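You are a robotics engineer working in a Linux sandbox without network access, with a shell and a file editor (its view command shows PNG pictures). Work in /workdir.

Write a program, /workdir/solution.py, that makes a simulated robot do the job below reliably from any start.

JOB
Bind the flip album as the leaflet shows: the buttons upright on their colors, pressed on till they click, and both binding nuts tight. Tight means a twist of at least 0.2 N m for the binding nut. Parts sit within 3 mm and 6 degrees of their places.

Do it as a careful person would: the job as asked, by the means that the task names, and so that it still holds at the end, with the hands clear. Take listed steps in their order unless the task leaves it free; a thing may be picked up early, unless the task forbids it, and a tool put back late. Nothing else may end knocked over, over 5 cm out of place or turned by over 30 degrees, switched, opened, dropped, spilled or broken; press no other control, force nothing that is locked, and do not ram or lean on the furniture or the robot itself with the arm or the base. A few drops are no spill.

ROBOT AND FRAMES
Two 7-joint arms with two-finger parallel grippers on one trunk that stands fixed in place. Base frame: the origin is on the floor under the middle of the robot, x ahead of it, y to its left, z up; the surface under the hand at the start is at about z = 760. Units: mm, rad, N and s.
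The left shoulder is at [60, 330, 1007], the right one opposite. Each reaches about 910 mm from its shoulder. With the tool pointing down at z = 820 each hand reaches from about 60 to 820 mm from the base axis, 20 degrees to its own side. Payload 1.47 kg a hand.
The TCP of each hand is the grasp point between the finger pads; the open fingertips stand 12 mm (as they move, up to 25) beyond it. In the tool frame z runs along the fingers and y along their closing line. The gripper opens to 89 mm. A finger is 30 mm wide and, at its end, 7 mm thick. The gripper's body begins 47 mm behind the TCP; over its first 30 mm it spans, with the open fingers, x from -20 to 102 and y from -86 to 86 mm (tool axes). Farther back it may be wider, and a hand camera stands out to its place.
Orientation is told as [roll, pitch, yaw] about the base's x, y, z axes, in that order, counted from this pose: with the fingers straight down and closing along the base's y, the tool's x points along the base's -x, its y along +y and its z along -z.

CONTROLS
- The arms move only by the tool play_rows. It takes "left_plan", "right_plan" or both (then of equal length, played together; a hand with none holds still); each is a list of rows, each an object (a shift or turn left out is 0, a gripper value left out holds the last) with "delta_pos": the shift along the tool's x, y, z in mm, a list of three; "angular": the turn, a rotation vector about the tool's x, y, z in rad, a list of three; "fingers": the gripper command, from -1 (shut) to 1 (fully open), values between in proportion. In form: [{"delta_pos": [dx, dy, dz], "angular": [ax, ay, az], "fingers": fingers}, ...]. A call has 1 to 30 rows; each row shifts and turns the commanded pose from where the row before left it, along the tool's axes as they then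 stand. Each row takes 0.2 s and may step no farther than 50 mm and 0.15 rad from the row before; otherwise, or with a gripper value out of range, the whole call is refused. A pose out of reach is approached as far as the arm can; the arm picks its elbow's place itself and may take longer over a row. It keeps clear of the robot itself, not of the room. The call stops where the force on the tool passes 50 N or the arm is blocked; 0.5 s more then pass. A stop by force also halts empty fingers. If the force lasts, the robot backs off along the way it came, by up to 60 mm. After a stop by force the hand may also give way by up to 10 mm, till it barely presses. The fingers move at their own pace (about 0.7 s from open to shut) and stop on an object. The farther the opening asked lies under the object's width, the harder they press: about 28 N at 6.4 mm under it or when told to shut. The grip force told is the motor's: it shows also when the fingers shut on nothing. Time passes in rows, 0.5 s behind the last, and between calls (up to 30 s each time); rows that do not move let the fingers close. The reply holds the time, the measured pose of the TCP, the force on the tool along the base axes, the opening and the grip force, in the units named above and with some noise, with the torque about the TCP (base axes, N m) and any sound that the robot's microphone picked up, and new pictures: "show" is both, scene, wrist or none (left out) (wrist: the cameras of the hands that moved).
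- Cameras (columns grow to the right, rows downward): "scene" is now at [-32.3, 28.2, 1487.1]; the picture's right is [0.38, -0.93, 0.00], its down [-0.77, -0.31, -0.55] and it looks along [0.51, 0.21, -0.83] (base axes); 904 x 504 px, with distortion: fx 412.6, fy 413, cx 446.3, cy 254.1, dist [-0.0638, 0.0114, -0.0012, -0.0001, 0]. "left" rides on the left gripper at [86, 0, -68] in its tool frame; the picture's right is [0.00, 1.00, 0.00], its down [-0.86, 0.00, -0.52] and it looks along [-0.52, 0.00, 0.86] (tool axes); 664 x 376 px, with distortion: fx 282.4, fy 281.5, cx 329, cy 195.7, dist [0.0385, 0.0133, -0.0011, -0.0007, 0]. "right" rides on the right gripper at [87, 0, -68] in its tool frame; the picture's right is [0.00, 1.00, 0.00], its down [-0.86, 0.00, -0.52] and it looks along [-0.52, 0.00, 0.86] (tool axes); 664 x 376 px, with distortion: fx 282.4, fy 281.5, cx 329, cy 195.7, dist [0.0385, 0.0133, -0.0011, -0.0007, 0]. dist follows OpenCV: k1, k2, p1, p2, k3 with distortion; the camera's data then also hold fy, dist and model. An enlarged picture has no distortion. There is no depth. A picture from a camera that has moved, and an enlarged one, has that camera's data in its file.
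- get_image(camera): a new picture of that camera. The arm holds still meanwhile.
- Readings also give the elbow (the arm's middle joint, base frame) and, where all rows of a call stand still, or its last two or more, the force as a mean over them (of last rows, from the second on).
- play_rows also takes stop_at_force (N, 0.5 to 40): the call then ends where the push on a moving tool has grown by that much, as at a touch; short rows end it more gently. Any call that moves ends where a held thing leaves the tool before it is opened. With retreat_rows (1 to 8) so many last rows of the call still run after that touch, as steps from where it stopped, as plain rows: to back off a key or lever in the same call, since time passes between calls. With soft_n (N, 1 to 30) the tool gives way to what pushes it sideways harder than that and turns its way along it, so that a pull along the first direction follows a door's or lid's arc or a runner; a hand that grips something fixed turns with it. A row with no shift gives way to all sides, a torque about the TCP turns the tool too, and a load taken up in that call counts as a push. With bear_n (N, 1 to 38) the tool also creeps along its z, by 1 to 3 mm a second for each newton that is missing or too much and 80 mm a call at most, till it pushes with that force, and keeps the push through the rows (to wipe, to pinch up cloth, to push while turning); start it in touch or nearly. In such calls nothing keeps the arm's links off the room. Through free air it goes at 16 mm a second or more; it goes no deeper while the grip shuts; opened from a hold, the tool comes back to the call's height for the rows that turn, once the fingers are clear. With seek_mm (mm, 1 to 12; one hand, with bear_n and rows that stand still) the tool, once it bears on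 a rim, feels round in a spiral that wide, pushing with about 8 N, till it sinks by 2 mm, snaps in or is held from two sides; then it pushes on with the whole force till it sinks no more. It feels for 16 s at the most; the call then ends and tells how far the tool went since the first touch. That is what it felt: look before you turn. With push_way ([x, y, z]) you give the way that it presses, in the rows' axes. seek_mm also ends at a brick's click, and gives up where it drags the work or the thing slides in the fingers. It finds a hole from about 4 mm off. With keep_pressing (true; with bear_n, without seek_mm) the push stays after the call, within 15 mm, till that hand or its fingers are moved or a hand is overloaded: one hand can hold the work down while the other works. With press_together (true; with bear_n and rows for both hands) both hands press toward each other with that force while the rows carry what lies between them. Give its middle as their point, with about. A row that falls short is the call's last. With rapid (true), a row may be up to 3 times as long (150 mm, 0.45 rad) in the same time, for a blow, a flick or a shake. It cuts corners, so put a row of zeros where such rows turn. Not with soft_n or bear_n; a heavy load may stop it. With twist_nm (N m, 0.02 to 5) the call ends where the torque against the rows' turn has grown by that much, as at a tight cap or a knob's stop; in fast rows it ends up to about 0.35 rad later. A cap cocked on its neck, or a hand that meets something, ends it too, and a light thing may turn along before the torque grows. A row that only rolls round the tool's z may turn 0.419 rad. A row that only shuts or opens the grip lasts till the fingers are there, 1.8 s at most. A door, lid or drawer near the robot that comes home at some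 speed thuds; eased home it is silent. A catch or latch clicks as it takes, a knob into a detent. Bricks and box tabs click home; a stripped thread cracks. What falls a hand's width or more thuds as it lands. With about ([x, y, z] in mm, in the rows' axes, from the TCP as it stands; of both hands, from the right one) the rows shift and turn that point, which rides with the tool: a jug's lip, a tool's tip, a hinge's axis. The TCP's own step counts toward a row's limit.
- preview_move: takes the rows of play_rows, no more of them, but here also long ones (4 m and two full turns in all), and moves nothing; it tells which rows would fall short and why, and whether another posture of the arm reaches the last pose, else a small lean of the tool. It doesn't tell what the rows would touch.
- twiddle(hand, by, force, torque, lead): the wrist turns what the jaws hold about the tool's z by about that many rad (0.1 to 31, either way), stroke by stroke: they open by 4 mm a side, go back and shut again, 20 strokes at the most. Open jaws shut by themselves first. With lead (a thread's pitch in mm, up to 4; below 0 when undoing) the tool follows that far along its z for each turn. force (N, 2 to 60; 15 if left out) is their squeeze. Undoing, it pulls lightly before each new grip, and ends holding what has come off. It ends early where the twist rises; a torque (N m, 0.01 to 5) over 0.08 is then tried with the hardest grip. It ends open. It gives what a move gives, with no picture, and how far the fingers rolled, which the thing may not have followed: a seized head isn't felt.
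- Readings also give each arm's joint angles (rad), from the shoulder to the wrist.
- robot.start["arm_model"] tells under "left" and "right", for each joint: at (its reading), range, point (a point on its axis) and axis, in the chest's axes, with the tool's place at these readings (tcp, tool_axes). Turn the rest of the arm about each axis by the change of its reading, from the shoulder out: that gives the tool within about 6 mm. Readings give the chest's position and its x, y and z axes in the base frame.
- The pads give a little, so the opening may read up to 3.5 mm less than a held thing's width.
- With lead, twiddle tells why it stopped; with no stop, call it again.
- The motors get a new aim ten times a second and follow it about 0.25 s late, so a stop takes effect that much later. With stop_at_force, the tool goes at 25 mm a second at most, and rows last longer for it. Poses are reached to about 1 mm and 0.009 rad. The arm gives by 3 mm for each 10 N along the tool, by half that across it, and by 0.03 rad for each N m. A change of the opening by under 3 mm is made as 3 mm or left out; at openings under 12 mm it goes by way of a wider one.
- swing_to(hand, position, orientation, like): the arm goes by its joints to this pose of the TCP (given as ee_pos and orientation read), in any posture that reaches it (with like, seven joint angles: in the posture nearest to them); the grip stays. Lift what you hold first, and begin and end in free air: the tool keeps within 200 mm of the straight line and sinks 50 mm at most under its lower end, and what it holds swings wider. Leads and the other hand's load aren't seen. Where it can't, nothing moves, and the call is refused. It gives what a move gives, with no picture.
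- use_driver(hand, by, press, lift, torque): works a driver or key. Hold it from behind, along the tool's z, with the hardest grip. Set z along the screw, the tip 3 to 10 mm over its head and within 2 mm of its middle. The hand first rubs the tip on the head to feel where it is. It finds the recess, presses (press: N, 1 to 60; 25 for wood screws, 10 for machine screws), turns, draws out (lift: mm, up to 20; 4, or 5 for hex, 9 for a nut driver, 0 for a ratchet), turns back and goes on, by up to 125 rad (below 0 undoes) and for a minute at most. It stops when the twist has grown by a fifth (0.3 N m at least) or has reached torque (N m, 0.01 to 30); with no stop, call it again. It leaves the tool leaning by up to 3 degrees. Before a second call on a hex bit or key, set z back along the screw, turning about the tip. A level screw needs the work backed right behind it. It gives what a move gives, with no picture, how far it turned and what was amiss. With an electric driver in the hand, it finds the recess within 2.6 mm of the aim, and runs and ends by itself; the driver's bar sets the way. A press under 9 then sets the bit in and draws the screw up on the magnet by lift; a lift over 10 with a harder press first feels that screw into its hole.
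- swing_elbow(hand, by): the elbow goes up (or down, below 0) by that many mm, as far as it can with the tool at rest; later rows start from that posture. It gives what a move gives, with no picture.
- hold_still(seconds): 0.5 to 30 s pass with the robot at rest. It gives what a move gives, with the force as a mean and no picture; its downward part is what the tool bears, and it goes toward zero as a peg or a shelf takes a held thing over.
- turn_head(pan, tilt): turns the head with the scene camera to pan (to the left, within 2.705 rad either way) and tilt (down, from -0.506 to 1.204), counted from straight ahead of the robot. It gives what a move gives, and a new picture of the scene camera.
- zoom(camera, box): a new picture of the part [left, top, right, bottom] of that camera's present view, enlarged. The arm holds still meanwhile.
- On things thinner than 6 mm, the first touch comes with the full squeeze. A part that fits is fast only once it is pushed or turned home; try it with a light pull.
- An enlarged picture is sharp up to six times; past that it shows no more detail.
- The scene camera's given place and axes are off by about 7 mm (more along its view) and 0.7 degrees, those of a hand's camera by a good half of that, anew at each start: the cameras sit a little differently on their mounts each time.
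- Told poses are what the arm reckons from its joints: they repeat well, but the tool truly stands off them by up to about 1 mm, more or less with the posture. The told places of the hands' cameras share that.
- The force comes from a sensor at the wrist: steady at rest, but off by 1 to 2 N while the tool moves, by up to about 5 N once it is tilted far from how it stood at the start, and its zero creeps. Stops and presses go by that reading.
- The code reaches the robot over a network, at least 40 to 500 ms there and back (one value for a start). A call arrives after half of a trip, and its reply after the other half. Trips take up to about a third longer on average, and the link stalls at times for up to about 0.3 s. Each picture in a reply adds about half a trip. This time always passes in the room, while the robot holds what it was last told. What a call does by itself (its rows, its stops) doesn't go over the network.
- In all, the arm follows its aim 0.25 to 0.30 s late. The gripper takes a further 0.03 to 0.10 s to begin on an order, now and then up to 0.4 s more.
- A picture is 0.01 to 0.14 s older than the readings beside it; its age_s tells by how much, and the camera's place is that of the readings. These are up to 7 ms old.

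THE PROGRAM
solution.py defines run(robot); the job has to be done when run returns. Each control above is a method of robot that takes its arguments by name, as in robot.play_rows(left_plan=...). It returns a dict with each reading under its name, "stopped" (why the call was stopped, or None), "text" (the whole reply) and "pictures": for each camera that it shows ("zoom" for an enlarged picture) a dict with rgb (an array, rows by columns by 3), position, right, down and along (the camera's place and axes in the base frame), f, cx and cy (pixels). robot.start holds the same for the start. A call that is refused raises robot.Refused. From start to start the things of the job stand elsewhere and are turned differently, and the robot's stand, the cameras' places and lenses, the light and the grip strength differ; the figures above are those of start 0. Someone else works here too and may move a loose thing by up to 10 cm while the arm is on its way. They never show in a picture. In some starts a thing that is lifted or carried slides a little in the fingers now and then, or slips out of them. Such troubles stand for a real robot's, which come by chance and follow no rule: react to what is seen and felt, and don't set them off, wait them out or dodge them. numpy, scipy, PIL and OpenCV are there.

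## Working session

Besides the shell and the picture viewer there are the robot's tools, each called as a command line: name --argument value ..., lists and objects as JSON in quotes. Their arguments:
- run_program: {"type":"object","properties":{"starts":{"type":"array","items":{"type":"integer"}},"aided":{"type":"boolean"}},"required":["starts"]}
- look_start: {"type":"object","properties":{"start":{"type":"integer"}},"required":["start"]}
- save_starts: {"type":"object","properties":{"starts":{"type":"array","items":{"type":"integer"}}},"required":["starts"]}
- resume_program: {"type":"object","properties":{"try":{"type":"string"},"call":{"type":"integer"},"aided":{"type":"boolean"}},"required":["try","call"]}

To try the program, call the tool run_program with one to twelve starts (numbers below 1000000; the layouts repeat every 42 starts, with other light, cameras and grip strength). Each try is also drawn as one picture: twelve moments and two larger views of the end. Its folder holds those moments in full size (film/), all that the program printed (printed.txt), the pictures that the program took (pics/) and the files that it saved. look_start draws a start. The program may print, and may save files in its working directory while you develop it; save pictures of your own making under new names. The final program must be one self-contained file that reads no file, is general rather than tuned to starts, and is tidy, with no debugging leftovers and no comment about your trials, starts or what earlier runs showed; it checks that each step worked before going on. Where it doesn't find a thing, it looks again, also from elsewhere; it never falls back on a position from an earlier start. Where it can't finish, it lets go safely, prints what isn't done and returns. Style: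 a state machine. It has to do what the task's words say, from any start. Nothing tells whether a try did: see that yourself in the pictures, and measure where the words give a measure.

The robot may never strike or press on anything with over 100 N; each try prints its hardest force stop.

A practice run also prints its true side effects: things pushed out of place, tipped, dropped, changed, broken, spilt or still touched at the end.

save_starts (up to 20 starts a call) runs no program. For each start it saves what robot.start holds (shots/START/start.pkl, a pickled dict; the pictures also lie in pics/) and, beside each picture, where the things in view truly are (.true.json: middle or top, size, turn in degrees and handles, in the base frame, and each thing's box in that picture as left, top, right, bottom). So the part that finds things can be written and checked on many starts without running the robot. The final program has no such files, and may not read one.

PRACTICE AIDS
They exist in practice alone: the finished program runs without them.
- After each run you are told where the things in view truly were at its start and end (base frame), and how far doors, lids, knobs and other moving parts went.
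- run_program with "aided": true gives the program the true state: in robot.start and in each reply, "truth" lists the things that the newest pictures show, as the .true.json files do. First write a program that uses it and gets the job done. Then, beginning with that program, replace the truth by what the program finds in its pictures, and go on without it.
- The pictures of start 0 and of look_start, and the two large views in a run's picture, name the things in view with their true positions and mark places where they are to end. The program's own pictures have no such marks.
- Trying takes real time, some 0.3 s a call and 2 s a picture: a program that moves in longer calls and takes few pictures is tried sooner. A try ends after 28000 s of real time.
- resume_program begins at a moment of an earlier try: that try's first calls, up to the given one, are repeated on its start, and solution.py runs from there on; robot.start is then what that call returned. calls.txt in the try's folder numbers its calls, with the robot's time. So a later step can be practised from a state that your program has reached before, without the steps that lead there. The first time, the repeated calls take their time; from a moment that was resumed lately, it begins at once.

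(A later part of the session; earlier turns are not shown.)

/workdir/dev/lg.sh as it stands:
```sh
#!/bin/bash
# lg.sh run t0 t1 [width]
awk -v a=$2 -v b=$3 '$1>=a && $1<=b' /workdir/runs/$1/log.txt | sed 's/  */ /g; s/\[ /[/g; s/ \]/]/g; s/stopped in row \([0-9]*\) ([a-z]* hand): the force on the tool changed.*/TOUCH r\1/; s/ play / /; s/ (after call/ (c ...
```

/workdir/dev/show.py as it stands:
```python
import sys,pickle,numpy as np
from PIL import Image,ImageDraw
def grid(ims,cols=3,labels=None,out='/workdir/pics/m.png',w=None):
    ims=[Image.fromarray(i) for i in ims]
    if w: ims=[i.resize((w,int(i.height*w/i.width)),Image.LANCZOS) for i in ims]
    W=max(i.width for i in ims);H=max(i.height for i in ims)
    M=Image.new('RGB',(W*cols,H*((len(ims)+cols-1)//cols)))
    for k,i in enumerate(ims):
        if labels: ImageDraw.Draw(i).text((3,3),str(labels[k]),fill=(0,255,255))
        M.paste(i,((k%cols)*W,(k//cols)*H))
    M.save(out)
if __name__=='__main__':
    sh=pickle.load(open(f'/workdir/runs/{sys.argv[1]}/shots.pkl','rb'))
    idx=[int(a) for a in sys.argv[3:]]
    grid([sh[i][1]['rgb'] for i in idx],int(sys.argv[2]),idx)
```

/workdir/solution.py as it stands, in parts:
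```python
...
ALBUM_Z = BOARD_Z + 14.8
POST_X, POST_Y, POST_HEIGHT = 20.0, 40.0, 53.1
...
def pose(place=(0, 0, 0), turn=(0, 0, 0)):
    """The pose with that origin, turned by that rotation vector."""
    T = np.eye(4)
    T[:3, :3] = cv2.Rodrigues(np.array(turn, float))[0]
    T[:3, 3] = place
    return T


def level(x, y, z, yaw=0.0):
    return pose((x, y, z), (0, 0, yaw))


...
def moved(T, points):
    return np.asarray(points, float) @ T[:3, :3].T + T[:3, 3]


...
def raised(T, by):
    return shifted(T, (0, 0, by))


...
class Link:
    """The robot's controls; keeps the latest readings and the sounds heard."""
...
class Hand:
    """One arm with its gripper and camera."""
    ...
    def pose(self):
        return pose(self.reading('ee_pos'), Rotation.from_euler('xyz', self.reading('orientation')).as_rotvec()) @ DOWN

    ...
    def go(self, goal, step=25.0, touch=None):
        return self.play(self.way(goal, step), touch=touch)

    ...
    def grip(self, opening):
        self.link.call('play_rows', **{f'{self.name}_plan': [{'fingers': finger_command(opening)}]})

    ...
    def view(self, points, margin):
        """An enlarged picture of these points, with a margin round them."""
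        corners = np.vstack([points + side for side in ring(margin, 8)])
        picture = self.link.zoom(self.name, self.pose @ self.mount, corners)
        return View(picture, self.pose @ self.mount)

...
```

View /workdir/runs/020_start13/x.png

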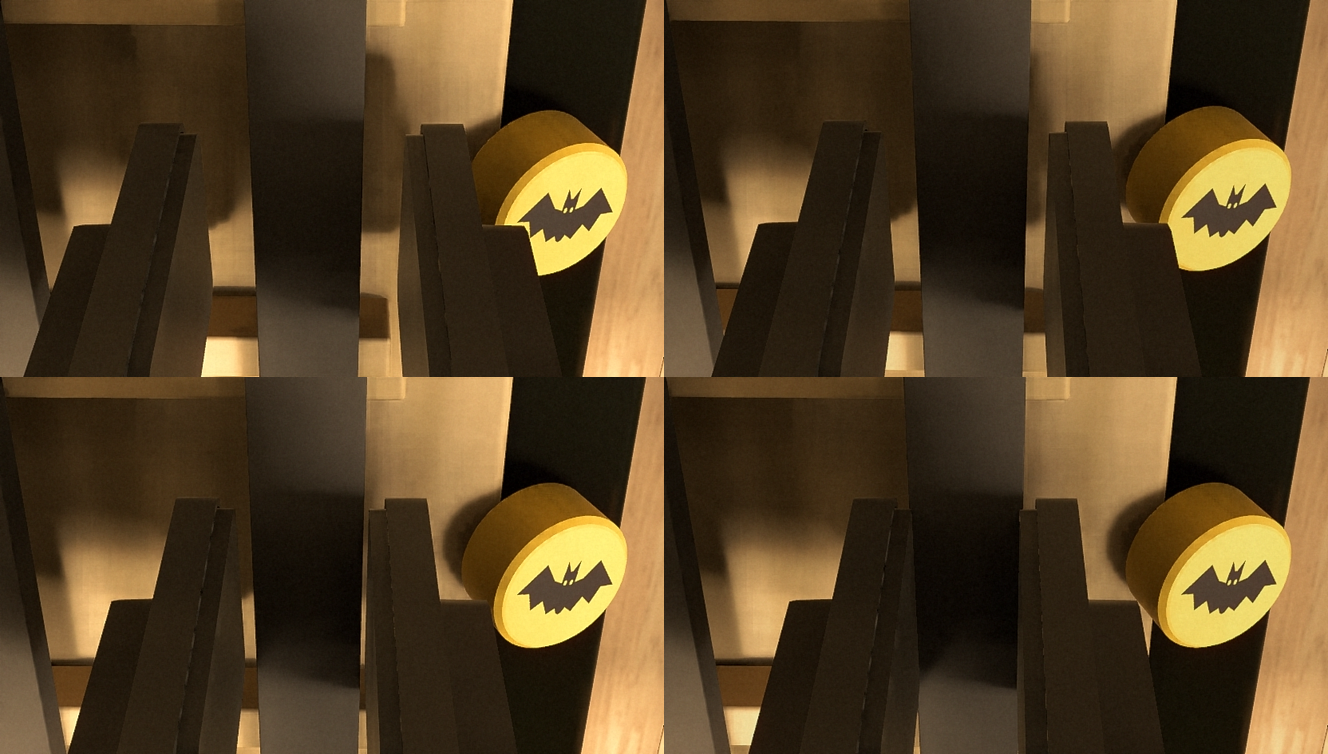

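```bash
cd /workdir; grep -h -B8 "missed the\|slipped out" runs/018_start{0,5}/log.txt | sed 's/  */ /g' | cut -c1-200 | head -60; dev/lg.sh 018_start13 194 330 170
```

```text
 48.9 plan spacer right binds gap 12 w 14 G [ 0. 9.93 20.71] yaw 90.0 lean [-4.6 0. ] tool [ 670. -232.15 801.71] yaw 89.8 lean [-4.6 0. ] goal [644.9 78.31 786.8 ] yaw -180.0 lean [0. 0.] cpu 0.1
 48.9 PICK step 0 (after call 27)
 51.4 c28 play r 4 [ 669.8 -231.9 831.5] [0. 0.08 1.57] F [-0.1 -0.3 0.2] w 25.5 0.0 
 53.2 c29 play r 5 4.0 [ 669.8 -231.8 826.5] [0. 0.09 1.57] F [-0.4 0. 0.1] w 25.5 0.2 
 54.9 c30 play r 5 4.0 [ 669.4 -231.8 815.8] [0. 0.07 1.57] F [-0.5 0. 0.3] w 25.5 0.0 
 56.6 c31 play r 5 4.0 [ 669.3 -232. 801.5] [0. 0.08 1.57] F [-0.3 -0.1 0.4] w 25.5 0.0 
 62.4 c32 play r 1 [ 671.4 -232. 806.1] [-0. 0.08 1.57] F [-0.8 -0.3 6.4] w 9.9 4.5 
 64.0 c33 play r 1 [ 671.4 -231.8 806.3] [-0. 0.08 1.57] F [-0.4 -0.2 0. ] w 25.5 0.1 
 64.0 !! SETBACK the fingers missed the spacer
--
 178.5 c112 play l 6 [623.4 79. 862.4] [ 0.07 -0.01 1.55] F [ 0.2 -0.5 0.2] w 58.1 20.7 
 179.9 c113 play l 3 4.0 [623.5 79. 858.9] [ 0.07 -0.01 1.55] F [ 0.1 -0.3 0.4] w 58.1 20.7 
 181.2 c114 play l 3 4.0 [623.5 79.1 856.1] [ 0.07 -0.01 1.55] F [ 0.2 -0.2 0.4] w 58.1 20.7 
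 183.0 c115 play l 5 4.0 [623.6 78.8 850.3] [ 0.07 -0.01 1.54] F [0.3 0. 0.1] w 58.1 21.1 
 184.2 c116 play l 9 4.0 [624.2 78.5 849.8] [ 0.06 -0.01 1.54] F [ 0.2 -0.2 1.3] w 58.1 20.8 stopped in row 3 (left hand): the force on the tool changed by as much as was asked; the commanded pose now
 185.6 c117 play l 9 6.0 [624.1 78.5 849.7] [ 0.06 -0.01 1.54] F [0.2 0. 1.7] w 58.1 20.9 stopped in row 3 (left hand): the force on the tool changed by as much as was asked; the commanded pose now li
 187.0 c118 play l 9 8.0 [624.3 78.6 848.9] [ 0.06 -0. 1.54] F [ 0.2 -0.3 0.1] w 57.5 20.1 stopped in row 4 (left hand): the force on the tool changed by as much as was asked; the commanded pose now l
 188.6 c119 play l 8 10.0 [623.4 79.5 820.7] [ 0.07 -0.01 1.54] F [ 0.5 -0.2 0.6] w 51.3 0.0 stopped in row 6 (left hand): the held thing left the tool; the commanded pose is now the measured one
 188.6 !! SETBACK the green page slipped out of the fingers
 194.7 c113 r 3 [625.3 -189.8 812.9] [-0. 0. 1.57] F [0.2 -0.1 -0.1] w 14.0 19.7 
 194.7 CARRY step 2 (c 113)
 200.3 c114 r 24 [624.3 -6.6 817.9] [-0. 0. -1.57] F [-0.3 0.3 0.3] w 14.0 19.8 
 200.3 SET_DOWN step 2 (c 114)
 202.1 c115 r 6 4.0 [623.8 -6.6 797.9] [-0. 0. -1.57] F [0.1 0.4 0.5] w 14.0 19.6 
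 203.9 c116 r 6 4.0 [624.6 -6.1 792.3] [-0. 0. -1.57] F [-0.8 -0.3 3.3] w 14.0 19.7 
 205.4 c117 r 1 [624.8 -6. 791.7] [0. 0. -1.57] F [1.2 0.4 3.5] w 18.0 0.0 
 206.8 c118 r 4 [624. -6.4 814.9] [0. 0. -1.57] F [-0.1 0.2 0.6] w 18.0 0.0 
 206.8 CHOOSE step 2 (c 118)
 206.8 plan spacer left binds gap 6 w 14 G [0. 0. 19.92] yaw 90.0 lean [0. 0.] tool [624.56 -6.4 791.92] yaw -89.9 lean [0. 0.] goal [644.63 130.65 794.07] yaw -179.8 lea
 206.8 LOOK step 2 (c 118)
 213.2 c119 r 28 [331. -540.2 1061.2] [0. 0. -2.75] F [0.1 0.4 0.3] w 18.0 0.0 
 219.4 c120 l 28 [623.9 -26.6 881.7] [0. 0. -1.57] F [0.2 -0.1 1.1] w 70.0 0.0 
 219.4 measure#18 spacer 0.93 shift [-0.06 -0.69 0.81] turn [-0.69 -0. -0.05] [624.5 -7.1 772.81] yaw -180.0 lean [0.7 0.] | err [-0.5 -0.06 0.81] true yaw 90.0 tilt 0
 219.4 CHOOSE step 2 (c 121)
 219.4 plan spacer left binds gap 6 w 14 G [0. 0. 19.92] yaw 90.0 lean [0. 0.] tool [624.49 -7.39 791.98] yaw -90.0 lean [0. 0.] goal [644.63 130.65 794.07] yaw -179.8 le
 219.4 PICK step 2 (c 121)
 221.7 c122 l 4 [624. -7. 821.7] [0. 0. -1.57] F [0.3 -0.4 0.6] w 20.0 0.0 
 223.3 c123 l 5 4.0 [624. -6.9 815.3] [0. 0. -1.57] F [0.1 -0.5 0.8] w 20.0 0.0 
 225.1 c124 l 6 4.0 [624.2 -7.6 805.9] [0. -0. -1.57] F [0.3 -0.2 0.9] w 20.0 0.0 
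 226.9 c125 l 6 4.0 [623.9 -7.4 792.] [0. 0. -1.57] F [0.1 -0.5 0.7] w 20.0 0.2 
 227.9 c126 l 1 [624. -7.3 792.] [0. -0. -1.57] F [0.1 -0.3 0.8] w 14.0 19.6 
 229.2 c127 l 3 [624.2 -7.4 804.9] [0. -0. -1.57] F [0.1 -0.5 0.6] w 14.0 19.7 
 229.2 CARRY step 2 (c 127)
 231.4 c128 l 8 [602.7 130.1 871.] [-0. -0. -1.57] F [-0.1 -0.1 0.4] w 14.0 19.7 
 231.4 ALIGN step 2 (c 128)
 231.4 measure#19 spacer 0.80 shift [-0.15 -0.72 -0.85] turn [0.37 -0.01 0.] [602.51 129.29 850.21] yaw 179.9 lean [-0.4 0.1] | err [-0.5 -1.73 -0.79] true yaw 90.0 tilt 
 231.4 album#20 [0.8, 0.58, 0.66] shift [-0.3 -0.67 2.18] [624.33 129.93 782.45] yaw 0.1 lean [0. 0.]
 231.4 INSERT step 2 (c 130)
 233.4 c131 l 4 [644.5 131.2 870.5] [-0.01 0.01 -1.57] F [0.2 -0.1 0.5] w 14.0 19.8 
 234.7 c132 l 3 4.0 [644.8 131.2 868.3] [-0.01 0.01 -1.57] F [0.3 -0.4 0.7] w 14.0 20.5 
 235.9 c133 l 3 4.0 [645. 130.5 864.3] [0. 0.01 -1.57] F [0.2 -0.5 0.8] w 14.0 20.4 
 237.5 c134 l 5 4.0 [645.4 130.5 858.9] [0. 0.01 -1.57] F [0. -0.4 0.7] w 14.0 19.7 
 239.7 c135 l 8 4.0 [644.3 130.1 819.6] [0. 0.01 -1.57] F [0. -0.6 0.6] w 14.0 20.1 
 241.5 c136 l 6 4.0 [644.8 129.7 814.7] [0. 0. -1.56] F [-0.3 -0.1 2.7] w 14.0 19.4 
 241.5 !! SETBACK the spacer did not go on
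 241.5 RECOVER step 2 (c 136)
 243.9 c137 l 9 [644.4 130.8 881.3] [0. 0. -1.56] F [-0.3 -0.2 0.5] w 14.0 20.0 
 243.9 CARRY step 2 (c 137)
 245.2 c138 l 3 [602.7 130.8 870.2] [0. -0.01 -1.56] F [0. -0.1 0.6] w 14.0 20.0 
 245.2 ALIGN step 2 (c 138)
 245.2 measure#21 spacer 0.82 shift [0. -0.02 -0.05] turn [0.07 -0.12 0.01] [602.56 129.91 849.36] yaw -179.6 lean [-0.6 0.1] | err [-0.44 -1.13 -0.64] true yaw 90.0 tilt
 245.2 album#22 [0.85, 0.52, 0.74] shift [-0.17 0.28 -0.09] [624.17 130.21 782.36] yaw 0.2 lean [0. 0.]
 245.2 INSERT step 2 (c 140)
 247.0 c141 l 4 [644.1 130.8 869.2] [0. 0.01 -1.57] F [0.9 -0.2 0.7] w 14.0 19.6 
 248.0 c142 l 2 4.0 [644.2 131. 867.9] [0. 0.01 -1.57] F [0.3 -0.1 0.5] w 14.0 20.1 
 249.2 c143 l 3 4.0 [644.5 130.8 864.5] [0. 0.01 -1.57] F [0. -0.4 0.8] w 14.0 20.4 
 250.9 c144 l 5 4.0 [644.8 130.3 859.5] [0. 0. -1.56] F [-0.1 -0.6 1.3] w 14.0 19.8 
 252.2 c145 l 8 4.0 [644.6 130.4 851.2] [0. 0. -1.56] F [-0.1 -0.4 1.1] w 14.0 19.8 TOUCH r4
 253.4 c146 l 7 6.0 [644.9 130.3 849.2] [0. 0. -1.56] F [-0.2 0. 1.2] w 14.0 20.0 TOUCH r3
 255.2 c147 l 6 8.0 [644.1 130.5 821.4] [0. 0. -1.56] F [-0.2 -1.4 1.1] w 14.0 19.4 
 256.8 c148 l 5 8.0 [645. 130.5 814.5] [0. 0. -1.56] F [0.9 -1.1 1.6] w 14.0 19.6 
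 256.8 !! SETBACK the spacer did not go on
 256.8 RECOVER step 2 (c 148)
 259.2 c149 l 9 [644.4 130.9 882.2] [-0.01 0. -1.56] F [-0.1 -0.3 0.6] w 14.0 20.0 
 259.2 CARRY step 2 (c 149)
 260.5 c150 l 3 [602.2 130.7 869.8] [0. 0. -1.57] F [0.5 -0.2 0.4] w 14.0 20.1 
 260.5 ALIGN step 2 (c 150)
 260.5 measure#23 spacer 0.82 shift [-0.01 0.01 0.] turn [0.13 -0.1 -0.01] [602.13 130. 848.96] yaw 179.9 lean [-0.2 -0.] | err [-0.87 -2.01 -1.04] true yaw 90.0 tilt 0
 260.5 album#24 [0.82, 0.5, 0.71] shift [0.03 -0.01 -0.78] [624.19 130.2 781.58] yaw 0.2 lean [0. 0.]
 260.5 INSERT step 2 (c 152)
 262.3 c153 l 4 [645. 128.8 870.3] [0. 0.01 -1.57] F [0.2 -0.7 1.1] w 14.0 19.7 
 263.5 c154 l 3 4.0 [645. 130.2 867.9] [0. 0.01 -1.57] F [0. -0.4 0.9] w 14.0 19.8 
 264.9 c155 l 4 4.0 [644.7 130.5 864.] [0. 0. -1.56] F [-0.2 -0.2 0.7] w 14.0 19.8 
 266.6 c156 l 5 4.0 [644.9 130.2 859.3] [0. 0. -1.56] F [0.2 -0.3 0.6] w 14.0 19.7 
 267.9 c157 l 8 4.0 [644.8 129.9 850.4] [0. 0. -1.56] F [0.1 0. 0.9] w 14.0 19.9 TOUCH r4
 269.9 c158 l 7 6.0 [644.9 130.2 819.1] [0. 0. -1.56] F [0.3 -0.4 0.9] w 14.0 20.2 
 271.7 c159 l 6 6.0 [645.1 130.2 814.7] [0. 0. -1.56] F [-1.4 0.5 4.6] w 14.0 19.6 
 271.7 !! SETBACK the spacer did not go on
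 271.7 RECOVER step 2 (c 159)
 274.1 c160 l 9 [644.5 129.4 878.9] [0. 0.01 -1.57] F [0.1 -0.2 0.5] w 14.0 19.6 
 274.1 CARRY step 2 (c 160)
 275.4 c161 l 3 [602.6 131.3 869.1] [0. -0. -1.56] F [0.2 -0.1 1.] w 14.0 19.5 
 275.4 ALIGN step 2 (c 161)
 275.4 measure#25 spacer 0.81 shift [0.01 0. 0.] turn [0.03 -0.09 0.01] [602.53 130.46 848.26] yaw -179.5 lean [-0.7 0.1] | err [-0.48 -1.58 -0.74] true yaw 91.0 tilt 0
 275.4 album#26 [0.79, 0.48, 0.73] shift [-0.24 0.33 -0.04] [623.95 130.53 781.54] yaw -0.1 lean [0. 0.]
 275.4 INSERT step 2 (c 163)
 277.3 c164 l 4 [644.3 131.8 869.1] [0.01 0. -1.57] F [0.2 0.1 0.6] w 14.0 20.3 
 278.3 c165 l 2 4.0 [644.2 132.2 867.7] [0.01 0. -1.57] F [0. -0.1 0.4] w 14.0 20.5 
 279.5 c166 l 3 4.0 [645. 132. 863.7] [0. 0.01 -1.57] F [0.2 -0.1 0.9] w 14.0 19.9 
 281.1 c167 l 5 4.0 [644.3 131.8 860.] [0.01 0.01 -1.57] F [0.2 0.1 3.4] w 14.0 20.1 
 282.2 c168 l 8 4.0 [644.2 131.8 860.] [0.01 0. -1.57] F [0.1 -0.3 1.1] w 14.0 19.9 TOUCH r2
 282.2 !! SETBACK the spacer did not go on
 282.2 RECOVER step 2 (c 168)
 283.4 c169 l 3 [643.7 131.7 881.8] [0.01 0.01 -1.57] F [0.3 -0.2 0.6] w 14.0 19.5 
 283.4 CARRY step 2 (c 169)
 284.7 c170 l 3 [602.6 131. 869.9] [-0. 0.01 -1.57] F [0.1 -0.4 1.2] w 14.0 19.6 
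 284.7 ALIGN step 2 (c 170)
 284.7 measure#27 spacer 0.78 shift [0.01 0.08 0.11] turn [-0.04 -0.09 -0.02] [602.42 130.4 849.17] yaw -180.0 lean [-0.2 0.5] | err [-0.61 -1.6 -0.83] true yaw 90.0 tilt
 284.7 album#28 [0.77, 0.52, 0.67] shift [0.56 -0.72 0.43] [624.51 129.8 781.97] yaw 0.2 lean [0. 0.]
 284.7 INSERT step 2 (c 172)
 286.5 c173 l 4 [643.8 129.2 869.4] [0.01 0.01 -1.57] F [0.2 -0.4 0.6] w 14.0 19.8 
 287.5 c174 l 2 4.0 [644.5 129.9 867.4] [0.01 0.01 -1.57] F [0.2 0.1 1.] w 14.0 19.8 
 288.7 c175 l 3 4.0 [643.8 130.7 863.9] [0. 0.01 -1.57] F [-0.2 -0.4 1.] w 14.0 20.1 
 290.3 c176 l 5 4.0 [644. 129.6 859.1] [0.01 0.01 -1.56] F [0.2 0. 0.8] w 14.0 20.1 
 292.7 c177 l 8 4.0 [643.4 130.3 823.4] [0.01 0.01 -1.56] F [0.5 -0.3 0.6] w 14.0 19.9 TOUCH r8
 294.1 c178 l 4 6.0 [643.8 130.3 819.7] [0.01 0.01 -1.56] F [0.7 -0.1 0.8] w 14.0 19.7 
 295.7 c179 l 5 6.0 [643.5 130.1 814.5] [0.01 0. -1.56] F [-0.5 0.2 3.9] w 14.0 19.3 
 295.7 !! SETBACK the spacer did not go on
 295.7 RECOVER step 2 (c 179)
 298.3 c180 l 9 [643.7 129.3 881.] [0.01 0.01 -1.56] F [0.1 -0.6 0.8] w 14.0 19.9 
 298.3 CARRY step 2 (c 180)
 299.6 c181 l 3 [602.5 130.2 868.9] [0. 0.01 -1.57] F [0. -0.4 0.7] w 14.0 19.8 
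 299.6 ALIGN step 2 (c 181)
 299.6 measure#29 spacer 0.80 shift [0. -0.09 -0.09] turn [0.02 -0.09 -0.02] [602.36 129.54 848.08] yaw 180.0 lean [-0.1 0.5] | err [-0.66 -1.47 -0.92] true yaw 90.0 tilt
 299.6 album#30 [0.81, 0.53, 0.7] shift [-0.89 0.59 -0.49] [623.62 130.4 781.47] yaw 0.0 lean [0. 0.]
 299.6 INSERT step 2 (c 183)
 301.4 c184 l 4 [644.9 131.7 868.4] [0.01 0.01 -1.57] F [-0.3 -0.2 0.3] w 14.0 19.6 
 302.4 c185 l 2 4.0 [645. 131.3 867.5] [0.01 0.01 -1.57] F [-0.3 -0.3 0.5] w 14.0 20.1 
 303.6 c186 l 3 4.0 [644.8 131.1 863.9] [0.01 0.01 -1.57] F [0.2 0.1 0.7] w 14.0 20.0 
 305.3 c187 l 5 4.0 [644.9 130.5 859.4] [0.01 0.01 -1.57] F [-0.1 -0.7 3.6] w 14.0 20.3 
 306.4 c188 l 8 4.0 [644.4 130.4 858.] [0.01 0.01 -1.57] F [-0.1 -0.7 0.7] w 14.0 19.6 TOUCH r2
 308.6 c189 l 8 6.0 [644.3 130.5 820.5] [0.01 0. -1.57] F [0.5 -2.7 1.6] w 14.0 19.9 
 310.2 c190 l 5 6.0 [644.5 130.3 814.8] [0.01 0.01 -1.57] F [-1.5 -2.3 5.7] w 14.0 20.1 
 310.2 !! SETBACK the spacer did not go on
 310.2 RECOVER step 2 (c 190)
 312.6 c191 l 9 [644.6 130. 878.6] [0.01 0.01 -1.57] F [0. -0.2 0.5] w 14.0 19.5 
 312.6 CARRY step 2 (c 191)
 313.9 c192 l 3 [602.9 130.8 870.1] [-0. 0. -1.57] F [0.3 0.1 1.] w 14.0 19.9 
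 313.9 ALIGN step 2 (c 192)
 313.9 measure#31 spacer 0.80 shift [-0.01 -0.03 -0.01] turn [0.13 0.04 0.04] [602.72 129.98 849.28] yaw -179.7 lean [-0.6 0.6] | err [-1.31 -1.05 -0.72] true yaw 90.0 ti
 313.9 album#32 [0.67, 0.44, 0.32] shift [2.47 1.12 2.06] [626.1 131.52 783.53] yaw 0.2 lean [0. 0.]
 313.9 INSERT step 2 (c 194)
 315.7 c195 l 4 [645.3 132.8 870.3] [0.01 0.01 -1.57] F [-0.1 -0.3 0.6] w 14.0 20.1 
 316.5 c196 l 1 4.0 [646. 133.2 869.2] [0.01 0.01 -1.57] F [0.1 -0.6 0.9] w 14.0 20.1 
 317.7 c197 l 3 4.0 [645.4 133. 866.1] [0.01 0.01 -1.57] F [0.3 -0.2 0.7] w 14.0 19.5 
 319.3 c198 l 5 4.0 [645.8 132.8 862.3] [0.01 0.01 -1.57] F [-0.1 -0.2 3.2] w 14.0 20.2 
 320.4 c199 l 9 4.0 [645.9 132.8 862.4] [0.01 0.01 -1.57] F [0.2 -0.2 1.7] w 14.0 19.8 TOUCH r2
 320.4 !! SETBACK the spacer did not go on
 320.4 RECOVER step 2 (c 199)
 321.6 c200 l 3 [645.5 132.1 883.7] [0.01 0.01 -1.57] F [0.3 0. 0.7] w 14.0 19.5 
 321.6 CARRY step 2 (c 200)
 322.9 c201 l 3 [602.4 131.2 869.9] [-0.01 0. -1.57] F [0.6 0.4 1.] w 14.0 19.9 
 322.9 ALIGN step 2 (c 201)
 322.9 measure#33 spacer 0.81 shift [-0. 0.01 -0.02] turn [0.02 -0.04 -0.02] [602.15 130.41 849.05] yaw -179.8 lean [-0.6 0.8] | err [-0.89 -1.62 -0.95] true yaw 90.0 til
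 322.9 album#34 [0.45, 0.63, 0.44] shift [0.48 2.54 0.39] [626.57 134.06 783.92] yaw -0.2 lean [0. 0.]
 322.9 INSERT step 2 (c 203)
 324.7 c204 l 4 [647. 133.5 870.3] [0.01 0.02 -1.58] F [0.3 -0.5 1.1] w 14.0 19.7 
 325.5 c205 l 1 4.0 [646.9 133.9 869.5] [0.01 0.01 -1.58] F [0. -0.3 0.6] w 14.0 20.1 
 326.7 c206 l 3 4.0 [646.7 133.7 865.9] [0.01 0.01 -1.58] F [0.4 -0.4 0.8] w 14.0 19.7 
 328.3 c207 l 5 4.0 [647.3 133.7 862.5] [0.01 0.01 -1.58] F [-0.6 0.3 3.8] w 14.0 20.3 
 329.4 c208 l 8 4.0 [647.3 133.6 862.5] [0.01 0.01 -1.57] F [0.1 -0.2 0.9] w 14.0 19.9 TOUCH r2
 329.4 !! SETBACK the spacer did not go on
 329.4 RECOVER step 2 (c 208)
```

```bash
cd /workdir; cat src/[0-5]*.py > solution.py; cat >> solution.py <<'EOF'
def run(robot):
    robot.start['pictures'] = {c: robot.get_image(camera=c)['pictures'][c] for c in ('left','right')}
    link = Link(robot)
    n = 'left' if link.now['left_ee_pos'][2] < 900 else 'right'
    h = Hand(link, n)
    def show(tag):
        r=link.now
        print(tag, r['t'], r[n+'_ee_pos'], r[n+'_orientation'], r[n+'_ft_force'], r[n+'_gripper_width'], r[n+'_grasp_force'], (r['stopped'] or '')[:50])
    home = h.pose
    for ws in ((7,), (7,), (17, 7), (7,), (17,7)):
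        for w in ws: h.grip(w)
        show(ws)
        h.grip(26); h.aim = h.pose; h.go(raised(home, 6)); h.go(home, 2.0); show('   back')
EOF
```

```text
(no output)
```

resume_program --try "018_start13" --call 22 --aided true

```text
start 13: the program ran to its end; ended at 61 s after 24 calls; force stops 0; side effects: none; picture: runs/021_start13/film.png
truly, at the start (base frame, mm): spacer strip middle [537.0, -190.0, 778.0], turned -90.0 degrees; green album page middle [573.0, 295.0, 779.0], turned -90.0 degrees; spacer strip middle [581.0, -190.0, 778.0], turned -90.0 degrees; cream album page middle [677.0, 450.0, 779.0], turned -90.0 degrees; spacer strip middle [625.0, -190.0, 778.0], turned -90.0 degrees; purple album page middle [573.0, -35.0, 779.0], turned -90.0 degrees; spacer strip middle [669.0, -190.0, 778.0], turned -90.0 degrees; orange album page middle [573.0, 450.0, 779.0], turned -90.0 degrees; spacer strip middle [713.0, -190.0, 778.0], turned -90.0 degrees; album front cover middle [677.0, 295.0, 778.0], turned -90.0 degrees; washer middle [545.0, 160.0, 776.0], turned -90.0 degrees; washer middle [545.0, 100.0, 776.0], turned -90.0 degrees; pumpkin button middle [502.0, 200.0, 768.0], turned 111.0 degrees; ghost button middle [665.0, -46.0, 771.0], turned -105.0 degrees; cat button middle [557.0, 61.0, 771.0], turned -39.0 degrees; bat button middle [504.0, -186.0, 769.0], turned 167.0 degrees
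truly, at the end (base frame, mm): spacer strip middle [538.0, -190.0, 778.0], turned -90.0 degrees; spacer strip middle [581.0, -190.0, 778.0], turned -90.0 degrees; cream album page middle [677.0, 450.0, 779.0], turned -90.0 degrees; spacer strip middle [625.0, -190.0, 778.0], turned -90.0 degrees; purple album page middle [573.0, -35.0, 779.0], turned -90.0 degrees; spacer strip middle [669.0, -190.0, 778.0], turned -90.0 degrees; orange album page middle [573.0, 450.0, 779.0], turned -90.0 degrees; spacer strip middle [713.0, -190.0, 778.0], turned -90.0 degrees; album front cover middle [677.0, 295.0, 778.0], turned -90.0 degrees; washer middle [545.0, 160.0, 776.0], turned -90.0 degrees; washer middle [545.0, 100.0, 776.0], turned -90.0 degrees; cat button middle [557.0, 61.0, 771.0], turned -39.0 degrees; bat button middle [504.0, -186.0, 769.0], turned 167.0 degrees; album back cover middle [625.0, 130.0, 806.0], turned -90.0 degrees; album parts board middle [625.0, 130.0, 770.0], turned -90.0 degrees; cream card middle [815.0, -435.0, 760.0], turned -88.0 degrees
(7,) 38.3 [537.0, -188.7, 803.0] [0.005, 0.077, 1.574] [0.0, -0.2, 2.2] 14.0 19.8 
   back 41.4 [537.0, -188.6, 802.2] [-0.003, 0.084, 1.572] [0.0, -0.1, 0.2] 25.9 0.1 
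(7,) 43.1 [537.1, -188.6, 802.3] [-0.003, 0.085, 1.573] [0.1, -0.1, 0.4] 14.0 20.0 
   back 46.1 [536.4, -188.7, 801.4] [-0.003, 0.085, 1.573] [0.4, -0.3, 0.3] 25.9 0.0 
(17, 7) 48.2 [536.4, -188.8, 801.5] [-0.003, 0.085, 1.573] [0.5, -0.5, 0.3] 14.0 20.3 
   back 51.6 [537.4, -188.0, 802.1] [-0.003, 0.085, 1.573] [0.2, -0.6, 0.3] 25.9 0.0 
(7,) 52.8 [537.4, -187.9, 802.2] [-0.003, 0.085, 1.573] [0.0, -0.6, 0.3] 14.0 20.2 
   back 56.0 [536.6, -188.5, 801.0] [-0.003, 0.084, 1.573] [-0.2, -0.1, 0.3] 25.9 0.1 
(17, 7) 58.0 [536.8, -188.3, 802.1] [-0.004, 0.084, 1.572] [-0.2, -0.1, 0.2] 14.0 20.1 
   back 61.0 [536.7, -188.4, 802.0] [-0.004, 0.086, 1.573] [0.0, -0.2, 0.4] 25.9 0.1
```

resume_program --try "018_start5" --call 31 --aided true

```text
start 5: the program ran to its end; ended at 84 s after 24 calls; force stops 0; side effects: none; picture: runs/022_start5/film.png
truly, at the start (base frame, mm): spacer strip middle [537.0, -240.0, 778.0], turned -90.0 degrees; green album page middle [573.0, 245.0, 779.0], turned -90.0 degrees; spacer strip middle [581.0, -240.0, 778.0], turned -90.0 degrees; cream album page middle [677.0, 400.0, 779.0], turned -90.0 degrees; spacer strip middle [625.0, -240.0, 778.0], turned -90.0 degrees; purple album page middle [573.0, -85.0, 779.0], turned -90.0 degrees; spacer strip middle [669.0, -240.0, 778.0], turned -90.0 degrees; orange album page middle [573.0, 400.0, 779.0], turned -90.0 degrees; spacer strip middle [713.0, -240.0, 778.0], turned -90.0 degrees; album front cover middle [677.0, 245.0, 778.0], turned -90.0 degrees; washer middle [545.0, 110.0, 776.0], turned -90.0 degrees; washer middle [545.0, 50.0, 776.0], turned -90.0 degrees; pumpkin button middle [503.0, -193.0, 768.0], turned -24.0 degrees; ghost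 button middle [725.0, 3.0, 771.0], turned 40.0 degrees; cat button middle [632.0, -36.0, 771.0], turned -51.0 degrees; bat button middle [755.0, -300.0, 765.0], turned -137.0 degrees
truly, at the end (base frame, mm): spacer strip middle [537.0, -240.0, 778.0], turned -90.0 degrees; green album page middle [573.0, 245.0, 779.0], turned -90.0 degrees; spacer strip middle [581.0, -240.0, 778.0], turned -90.0 degrees; cream album page middle [677.0, 400.0, 779.0], turned -90.0 degrees; spacer strip middle [625.0, -240.0, 778.0], turned -90.0 degrees; purple album page middle [573.0, -85.0, 779.0], turned -90.0 degrees; spacer strip middle [670.0, -241.0, 778.0], turned -90.0 degrees; orange album page middle [573.0, 400.0, 779.0], turned -90.0 degrees; spacer strip middle [713.0, -240.0, 778.0], turned -90.0 degrees; album front cover middle [677.0, 245.0, 778.0], turned -90.0 degrees; washer middle [545.0, 110.0, 776.0], turned -90.0 degrees; washer middle [545.0, 50.0, 776.0], turned -90.0 degrees; pumpkin button middle [503.0, -193.0, 768.0], turned -24.0 degrees; ghost button middle [725.0, 3.0, 771.0], turned 40.0 degrees; cat button middle [632.0, -36.0, 771.0], turned -51.0 degrees; bat button middle [755.0, -300.0, 765.0], turned -137.0 degrees
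(7,) 59.1 [669.7, -232.4, 802.0] [0.0, 0.08, 1.569] [-0.4, 0.2, 0.0] 13.9 21.4 
   back 62.7 [669.4, -231.4, 801.0] [0.0, 0.08, 1.569] [-0.3, 0.1, 0.0] 25.8 0.0 
(7,) 63.8 [669.4, -231.4, 801.1] [0.0, 0.08, 1.569] [-0.3, 0.0, -0.1] 13.9 15.0 
   back 67.5 [669.7, -232.0, 801.7] [0.001, 0.072, 1.569] [-0.2, -0.1, 0.5] 26.5 0.0 
(17, 7) 69.8 [669.6, -232.0, 801.6] [0.001, 0.072, 1.569] [-0.3, -0.1, 0.5] 13.9 14.8 
   back 73.4 [668.8, -232.7, 801.4] [0.002, 0.08, 1.569] [-0.4, 0.1, 0.1] 26.5 0.0 
(7,) 74.5 [668.8, -232.6, 801.5] [0.002, 0.08, 1.569] [-0.5, -0.1, 0.1] 13.9 14.7 
   back 77.9 [670.2, -231.7, 801.7] [0.002, 0.082, 1.569] [-0.1, -0.1, 0.5] 26.5 0.0 
(17, 7) 80.2 [670.1, -231.7, 801.6] [0.002, 0.071, 1.569] [-0.5, 0.0, 0.0] 13.9 14.4 
   back 83.6 [669.4, -232.0, 801.7] [0.002, 0.082, 1.569] [-0.4, -0.5, 0.2] 26.5 0.0
```

```bash
cd /workdir/dev; export OMP_NUM_THREADS=1 OPENBLAS_NUM_THREADS=1; cat lib.py | head -60; python sv.py 018_start13 8 9 14 15
```

```text
import sys,pickle,glob,time; sys.path.insert(0,'/workdir/dev')
import numpy as np, cv2
from scipy.spatial.transform import Rotation
from scipy import ndimage
from show import grid
np.set_printoptions(precision=2,suppress=True,linewidth=200)
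FAINTEST_EDGE=0.8; FAIR_EDGE=3.0; CLEAR_EDGE=5.0
for f in sorted(glob.glob('/workdir/src/[0-9]*.py')): exec(compile(open(f).read(),f,'exec'))
def load(run,name='shots'): return pickle.load(open(f'/workdir/runs/{run}/{name}.pkl','rb'))
def draw(view,T,outline,im=None,col=(0,255,255),gam=0.7):
    im=(255*(view.rgb/255.)**gam).astype(np.uint8) if im is None else im
    P,_=outline(view,moved(np.linalg.inv(T),view.camera[:3,3]))
    for u,v in view.project(moved(T,P)):
        if abs(u)<1e4 and abs(v)<1e4: cv2.circle(im,(int(u*16),int(v*16)),14,col,-1,cv2.LINE_AA,4)
    return im
def desc(T): return f'{T[:3,3]} yaw {np.degrees(yaw_of(T)):.1f} lean {np.degrees(lean_of(T)[:2])}'
_t=np.arcsin(0.5175)
MOUNT0=pose((86.55,0,-67.5)); MOUNT0[:3,:3]=np.array([[0,1,0],[-np.cos(_t),0,-np.sin(_t)],[-np.sin(_t),0,np.cos(_t)]]).T
def gridded(v,T,half,res,step=10,gam=0.7):
    im=(255*(v.flattened(T,half,res)[0]/255.)**gam).astype(np.uint8)[::-1,::-1].copy(); ov=im.copy(); H,W=im.shape[:2]
    for x in range(-int(half[0]//step)*step,int(half[0])+1,step):
        r=int(round(H//2-x/res)); cv2.line(ov,(0,r),(W,r),(0,255,255),1); cv2.putText(im,str(x),(0,r),0,0.4,(255,255,255))
    for y in range(-int(half[1]//step)*step,int(half[1])+1,step):
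        r=int(round(W//2-y/res)); cv2.line(ov,(r,0),(r,H),(0,255,255),1); cv2.putText(im,str(y),(r,12),0,0.4,(255,255,255))
    return cv2.addWeighted(im,0.75,ov,0.25,0)
def C0():
    e=np.load('/workdir/dev/e0.npy'); M=MOUNT0.copy(); M[:3,3]=np.array([86.6,0,-67])+e[:3]+[0,0,1.25]; M[:3,:3]=cv2.Rodrigues(e[3:6])[0]@M[:3,:3]
    N=MOUNT0.copy(); N[:3,3]=[86.6,0,-67]
    return np.linalg.inv(N)@M
```

View /workdir/pics/m.png

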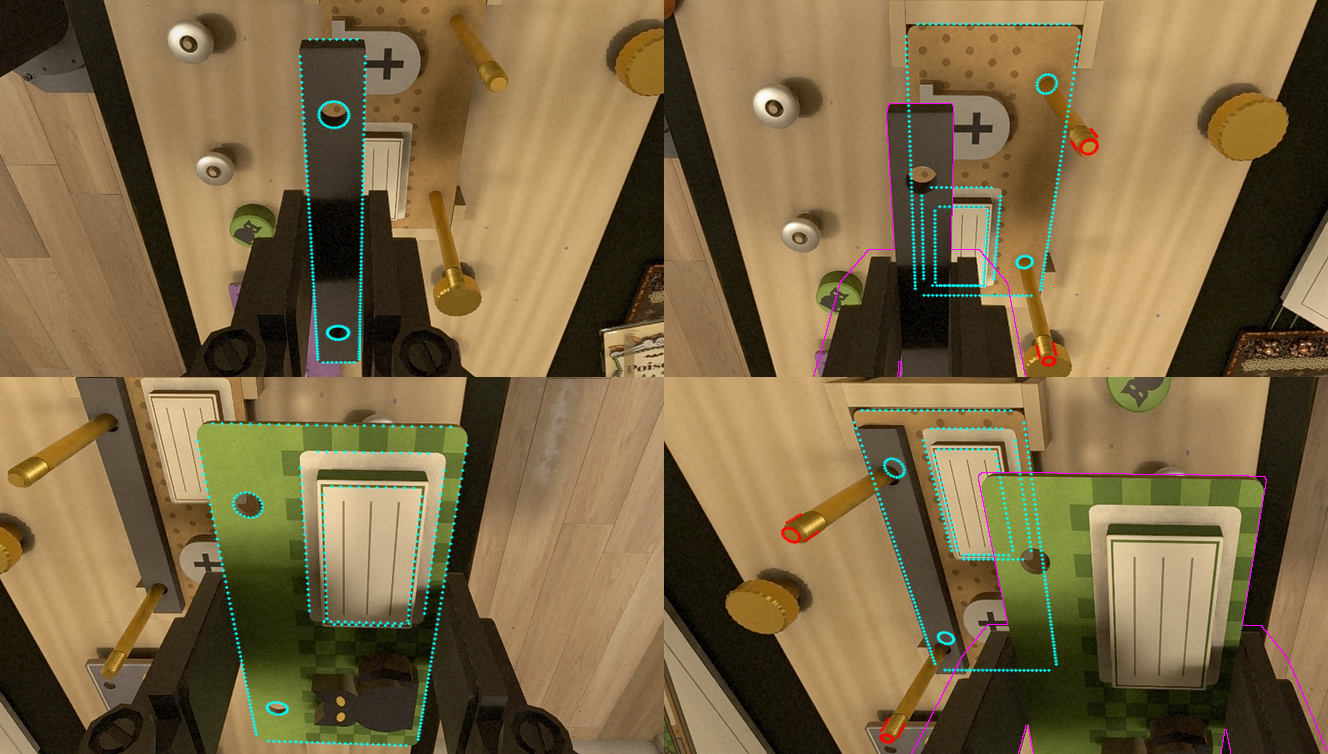

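```bash
cd /workdir; cat src/[0-9]*.py > solution.py; cat >> solution.py <<'EOF'
def run(robot):
    import pickle
    robot.start['pictures'] = {c: robot.get_image(camera=c)['pictures'][c] for c in ('left',)}
    link = Link(robot); h = Hand(link, 'left')
    album = level(624.5, 130.2, ALBUM_Z)
    spots = [moved(album, (POST_X, s*POST_Y, POST_HEIGHT)) for s in (1,-1)] + [moved(level(*h.pose[:3,3]), (20, s*40, -16)) for s in (1,-1)]
    ims = [h.view(np.array([p]), 6).rgb for p in spots]
    cv2.imwrite('x.png', np.vstack([np.hstack(ims[:2]), np.hstack(ims[2:])])[..., ::-1])
EOF
```

```text
(no output)
```

resume_program --try "018_start13" --call 92 --aided true

```text
start 13: the program ran to its end; ended at 159 s after 5 calls; force stops 0; side effects: al bat on the floor; picture: runs/023_start13/film.png
truly, at the start (base frame, mm): spacer strip middle [537.0, -190.0, 778.0], turned -90.0 degrees; green album page middle [573.0, 295.0, 779.0], turned -90.0 degrees; spacer strip middle [581.0, -190.0, 778.0], turned -90.0 degrees; cream album page middle [677.0, 450.0, 779.0], turned -90.0 degrees; spacer strip middle [625.0, -190.0, 778.0], turned -90.0 degrees; purple album page middle [573.0, -35.0, 779.0], turned -90.0 degrees; spacer strip middle [669.0, -190.0, 778.0], turned -90.0 degrees; orange album page middle [573.0, 450.0, 779.0], turned -90.0 degrees; spacer strip middle [713.0, -190.0, 778.0], turned -90.0 degrees; album front cover middle [677.0, 295.0, 778.0], turned -90.0 degrees; washer middle [545.0, 160.0, 776.0], turned -90.0 degrees; washer middle [545.0, 100.0, 776.0], turned -90.0 degrees; pumpkin button middle [502.0, 200.0, 768.0], turned 111.0 degrees; ghost button middle [665.0, -46.0, 771.0], turned -105.0 degrees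; cat button middle [557.0, 61.0, 771.0], turned -39.0 degrees; bat button middle [504.0, -186.0, 769.0], turned 167.0 degrees
truly, at the end (base frame, mm): spacer strip middle [534.0, -189.0, 778.0], turned -89.0 degrees; green album page middle [570.0, 297.0, 779.0], turned -91.0 degrees; spacer strip middle [578.0, -189.0, 778.0], turned -90.0 degrees; cream album page middle [669.0, 452.0, 779.0], turned -89.0 degrees; spacer strip middle [623.0, -189.0, 778.0], turned -90.0 degrees; purple album page middle [570.0, -34.0, 779.0], turned -90.0 degrees; spacer strip middle [640.0, 131.0, 784.0], turned 90.0 degrees; orange album page middle [566.0, 451.0, 779.0], turned -90.0 degrees; spacer strip middle [711.0, -188.0, 778.0], turned -89.0 degrees; album front cover middle [670.0, 297.0, 778.0], turned -89.0 degrees; washer middle [540.0, 160.0, 776.0], turned -89.0 degrees; washer middle [540.0, 101.0, 776.0], turned -90.0 degrees; pumpkin button middle [31.0, 158.0, 57.0], turned -101.0 degrees; ghost button middle [662.0, -44.0, 771.0], turned -104.0 degrees; cat button middle [553.0, 62.0, 771.0], turned -38.0 degrees; binding nut middle [717.0, 156.0, 775.0], turned 39.0 degrees
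```

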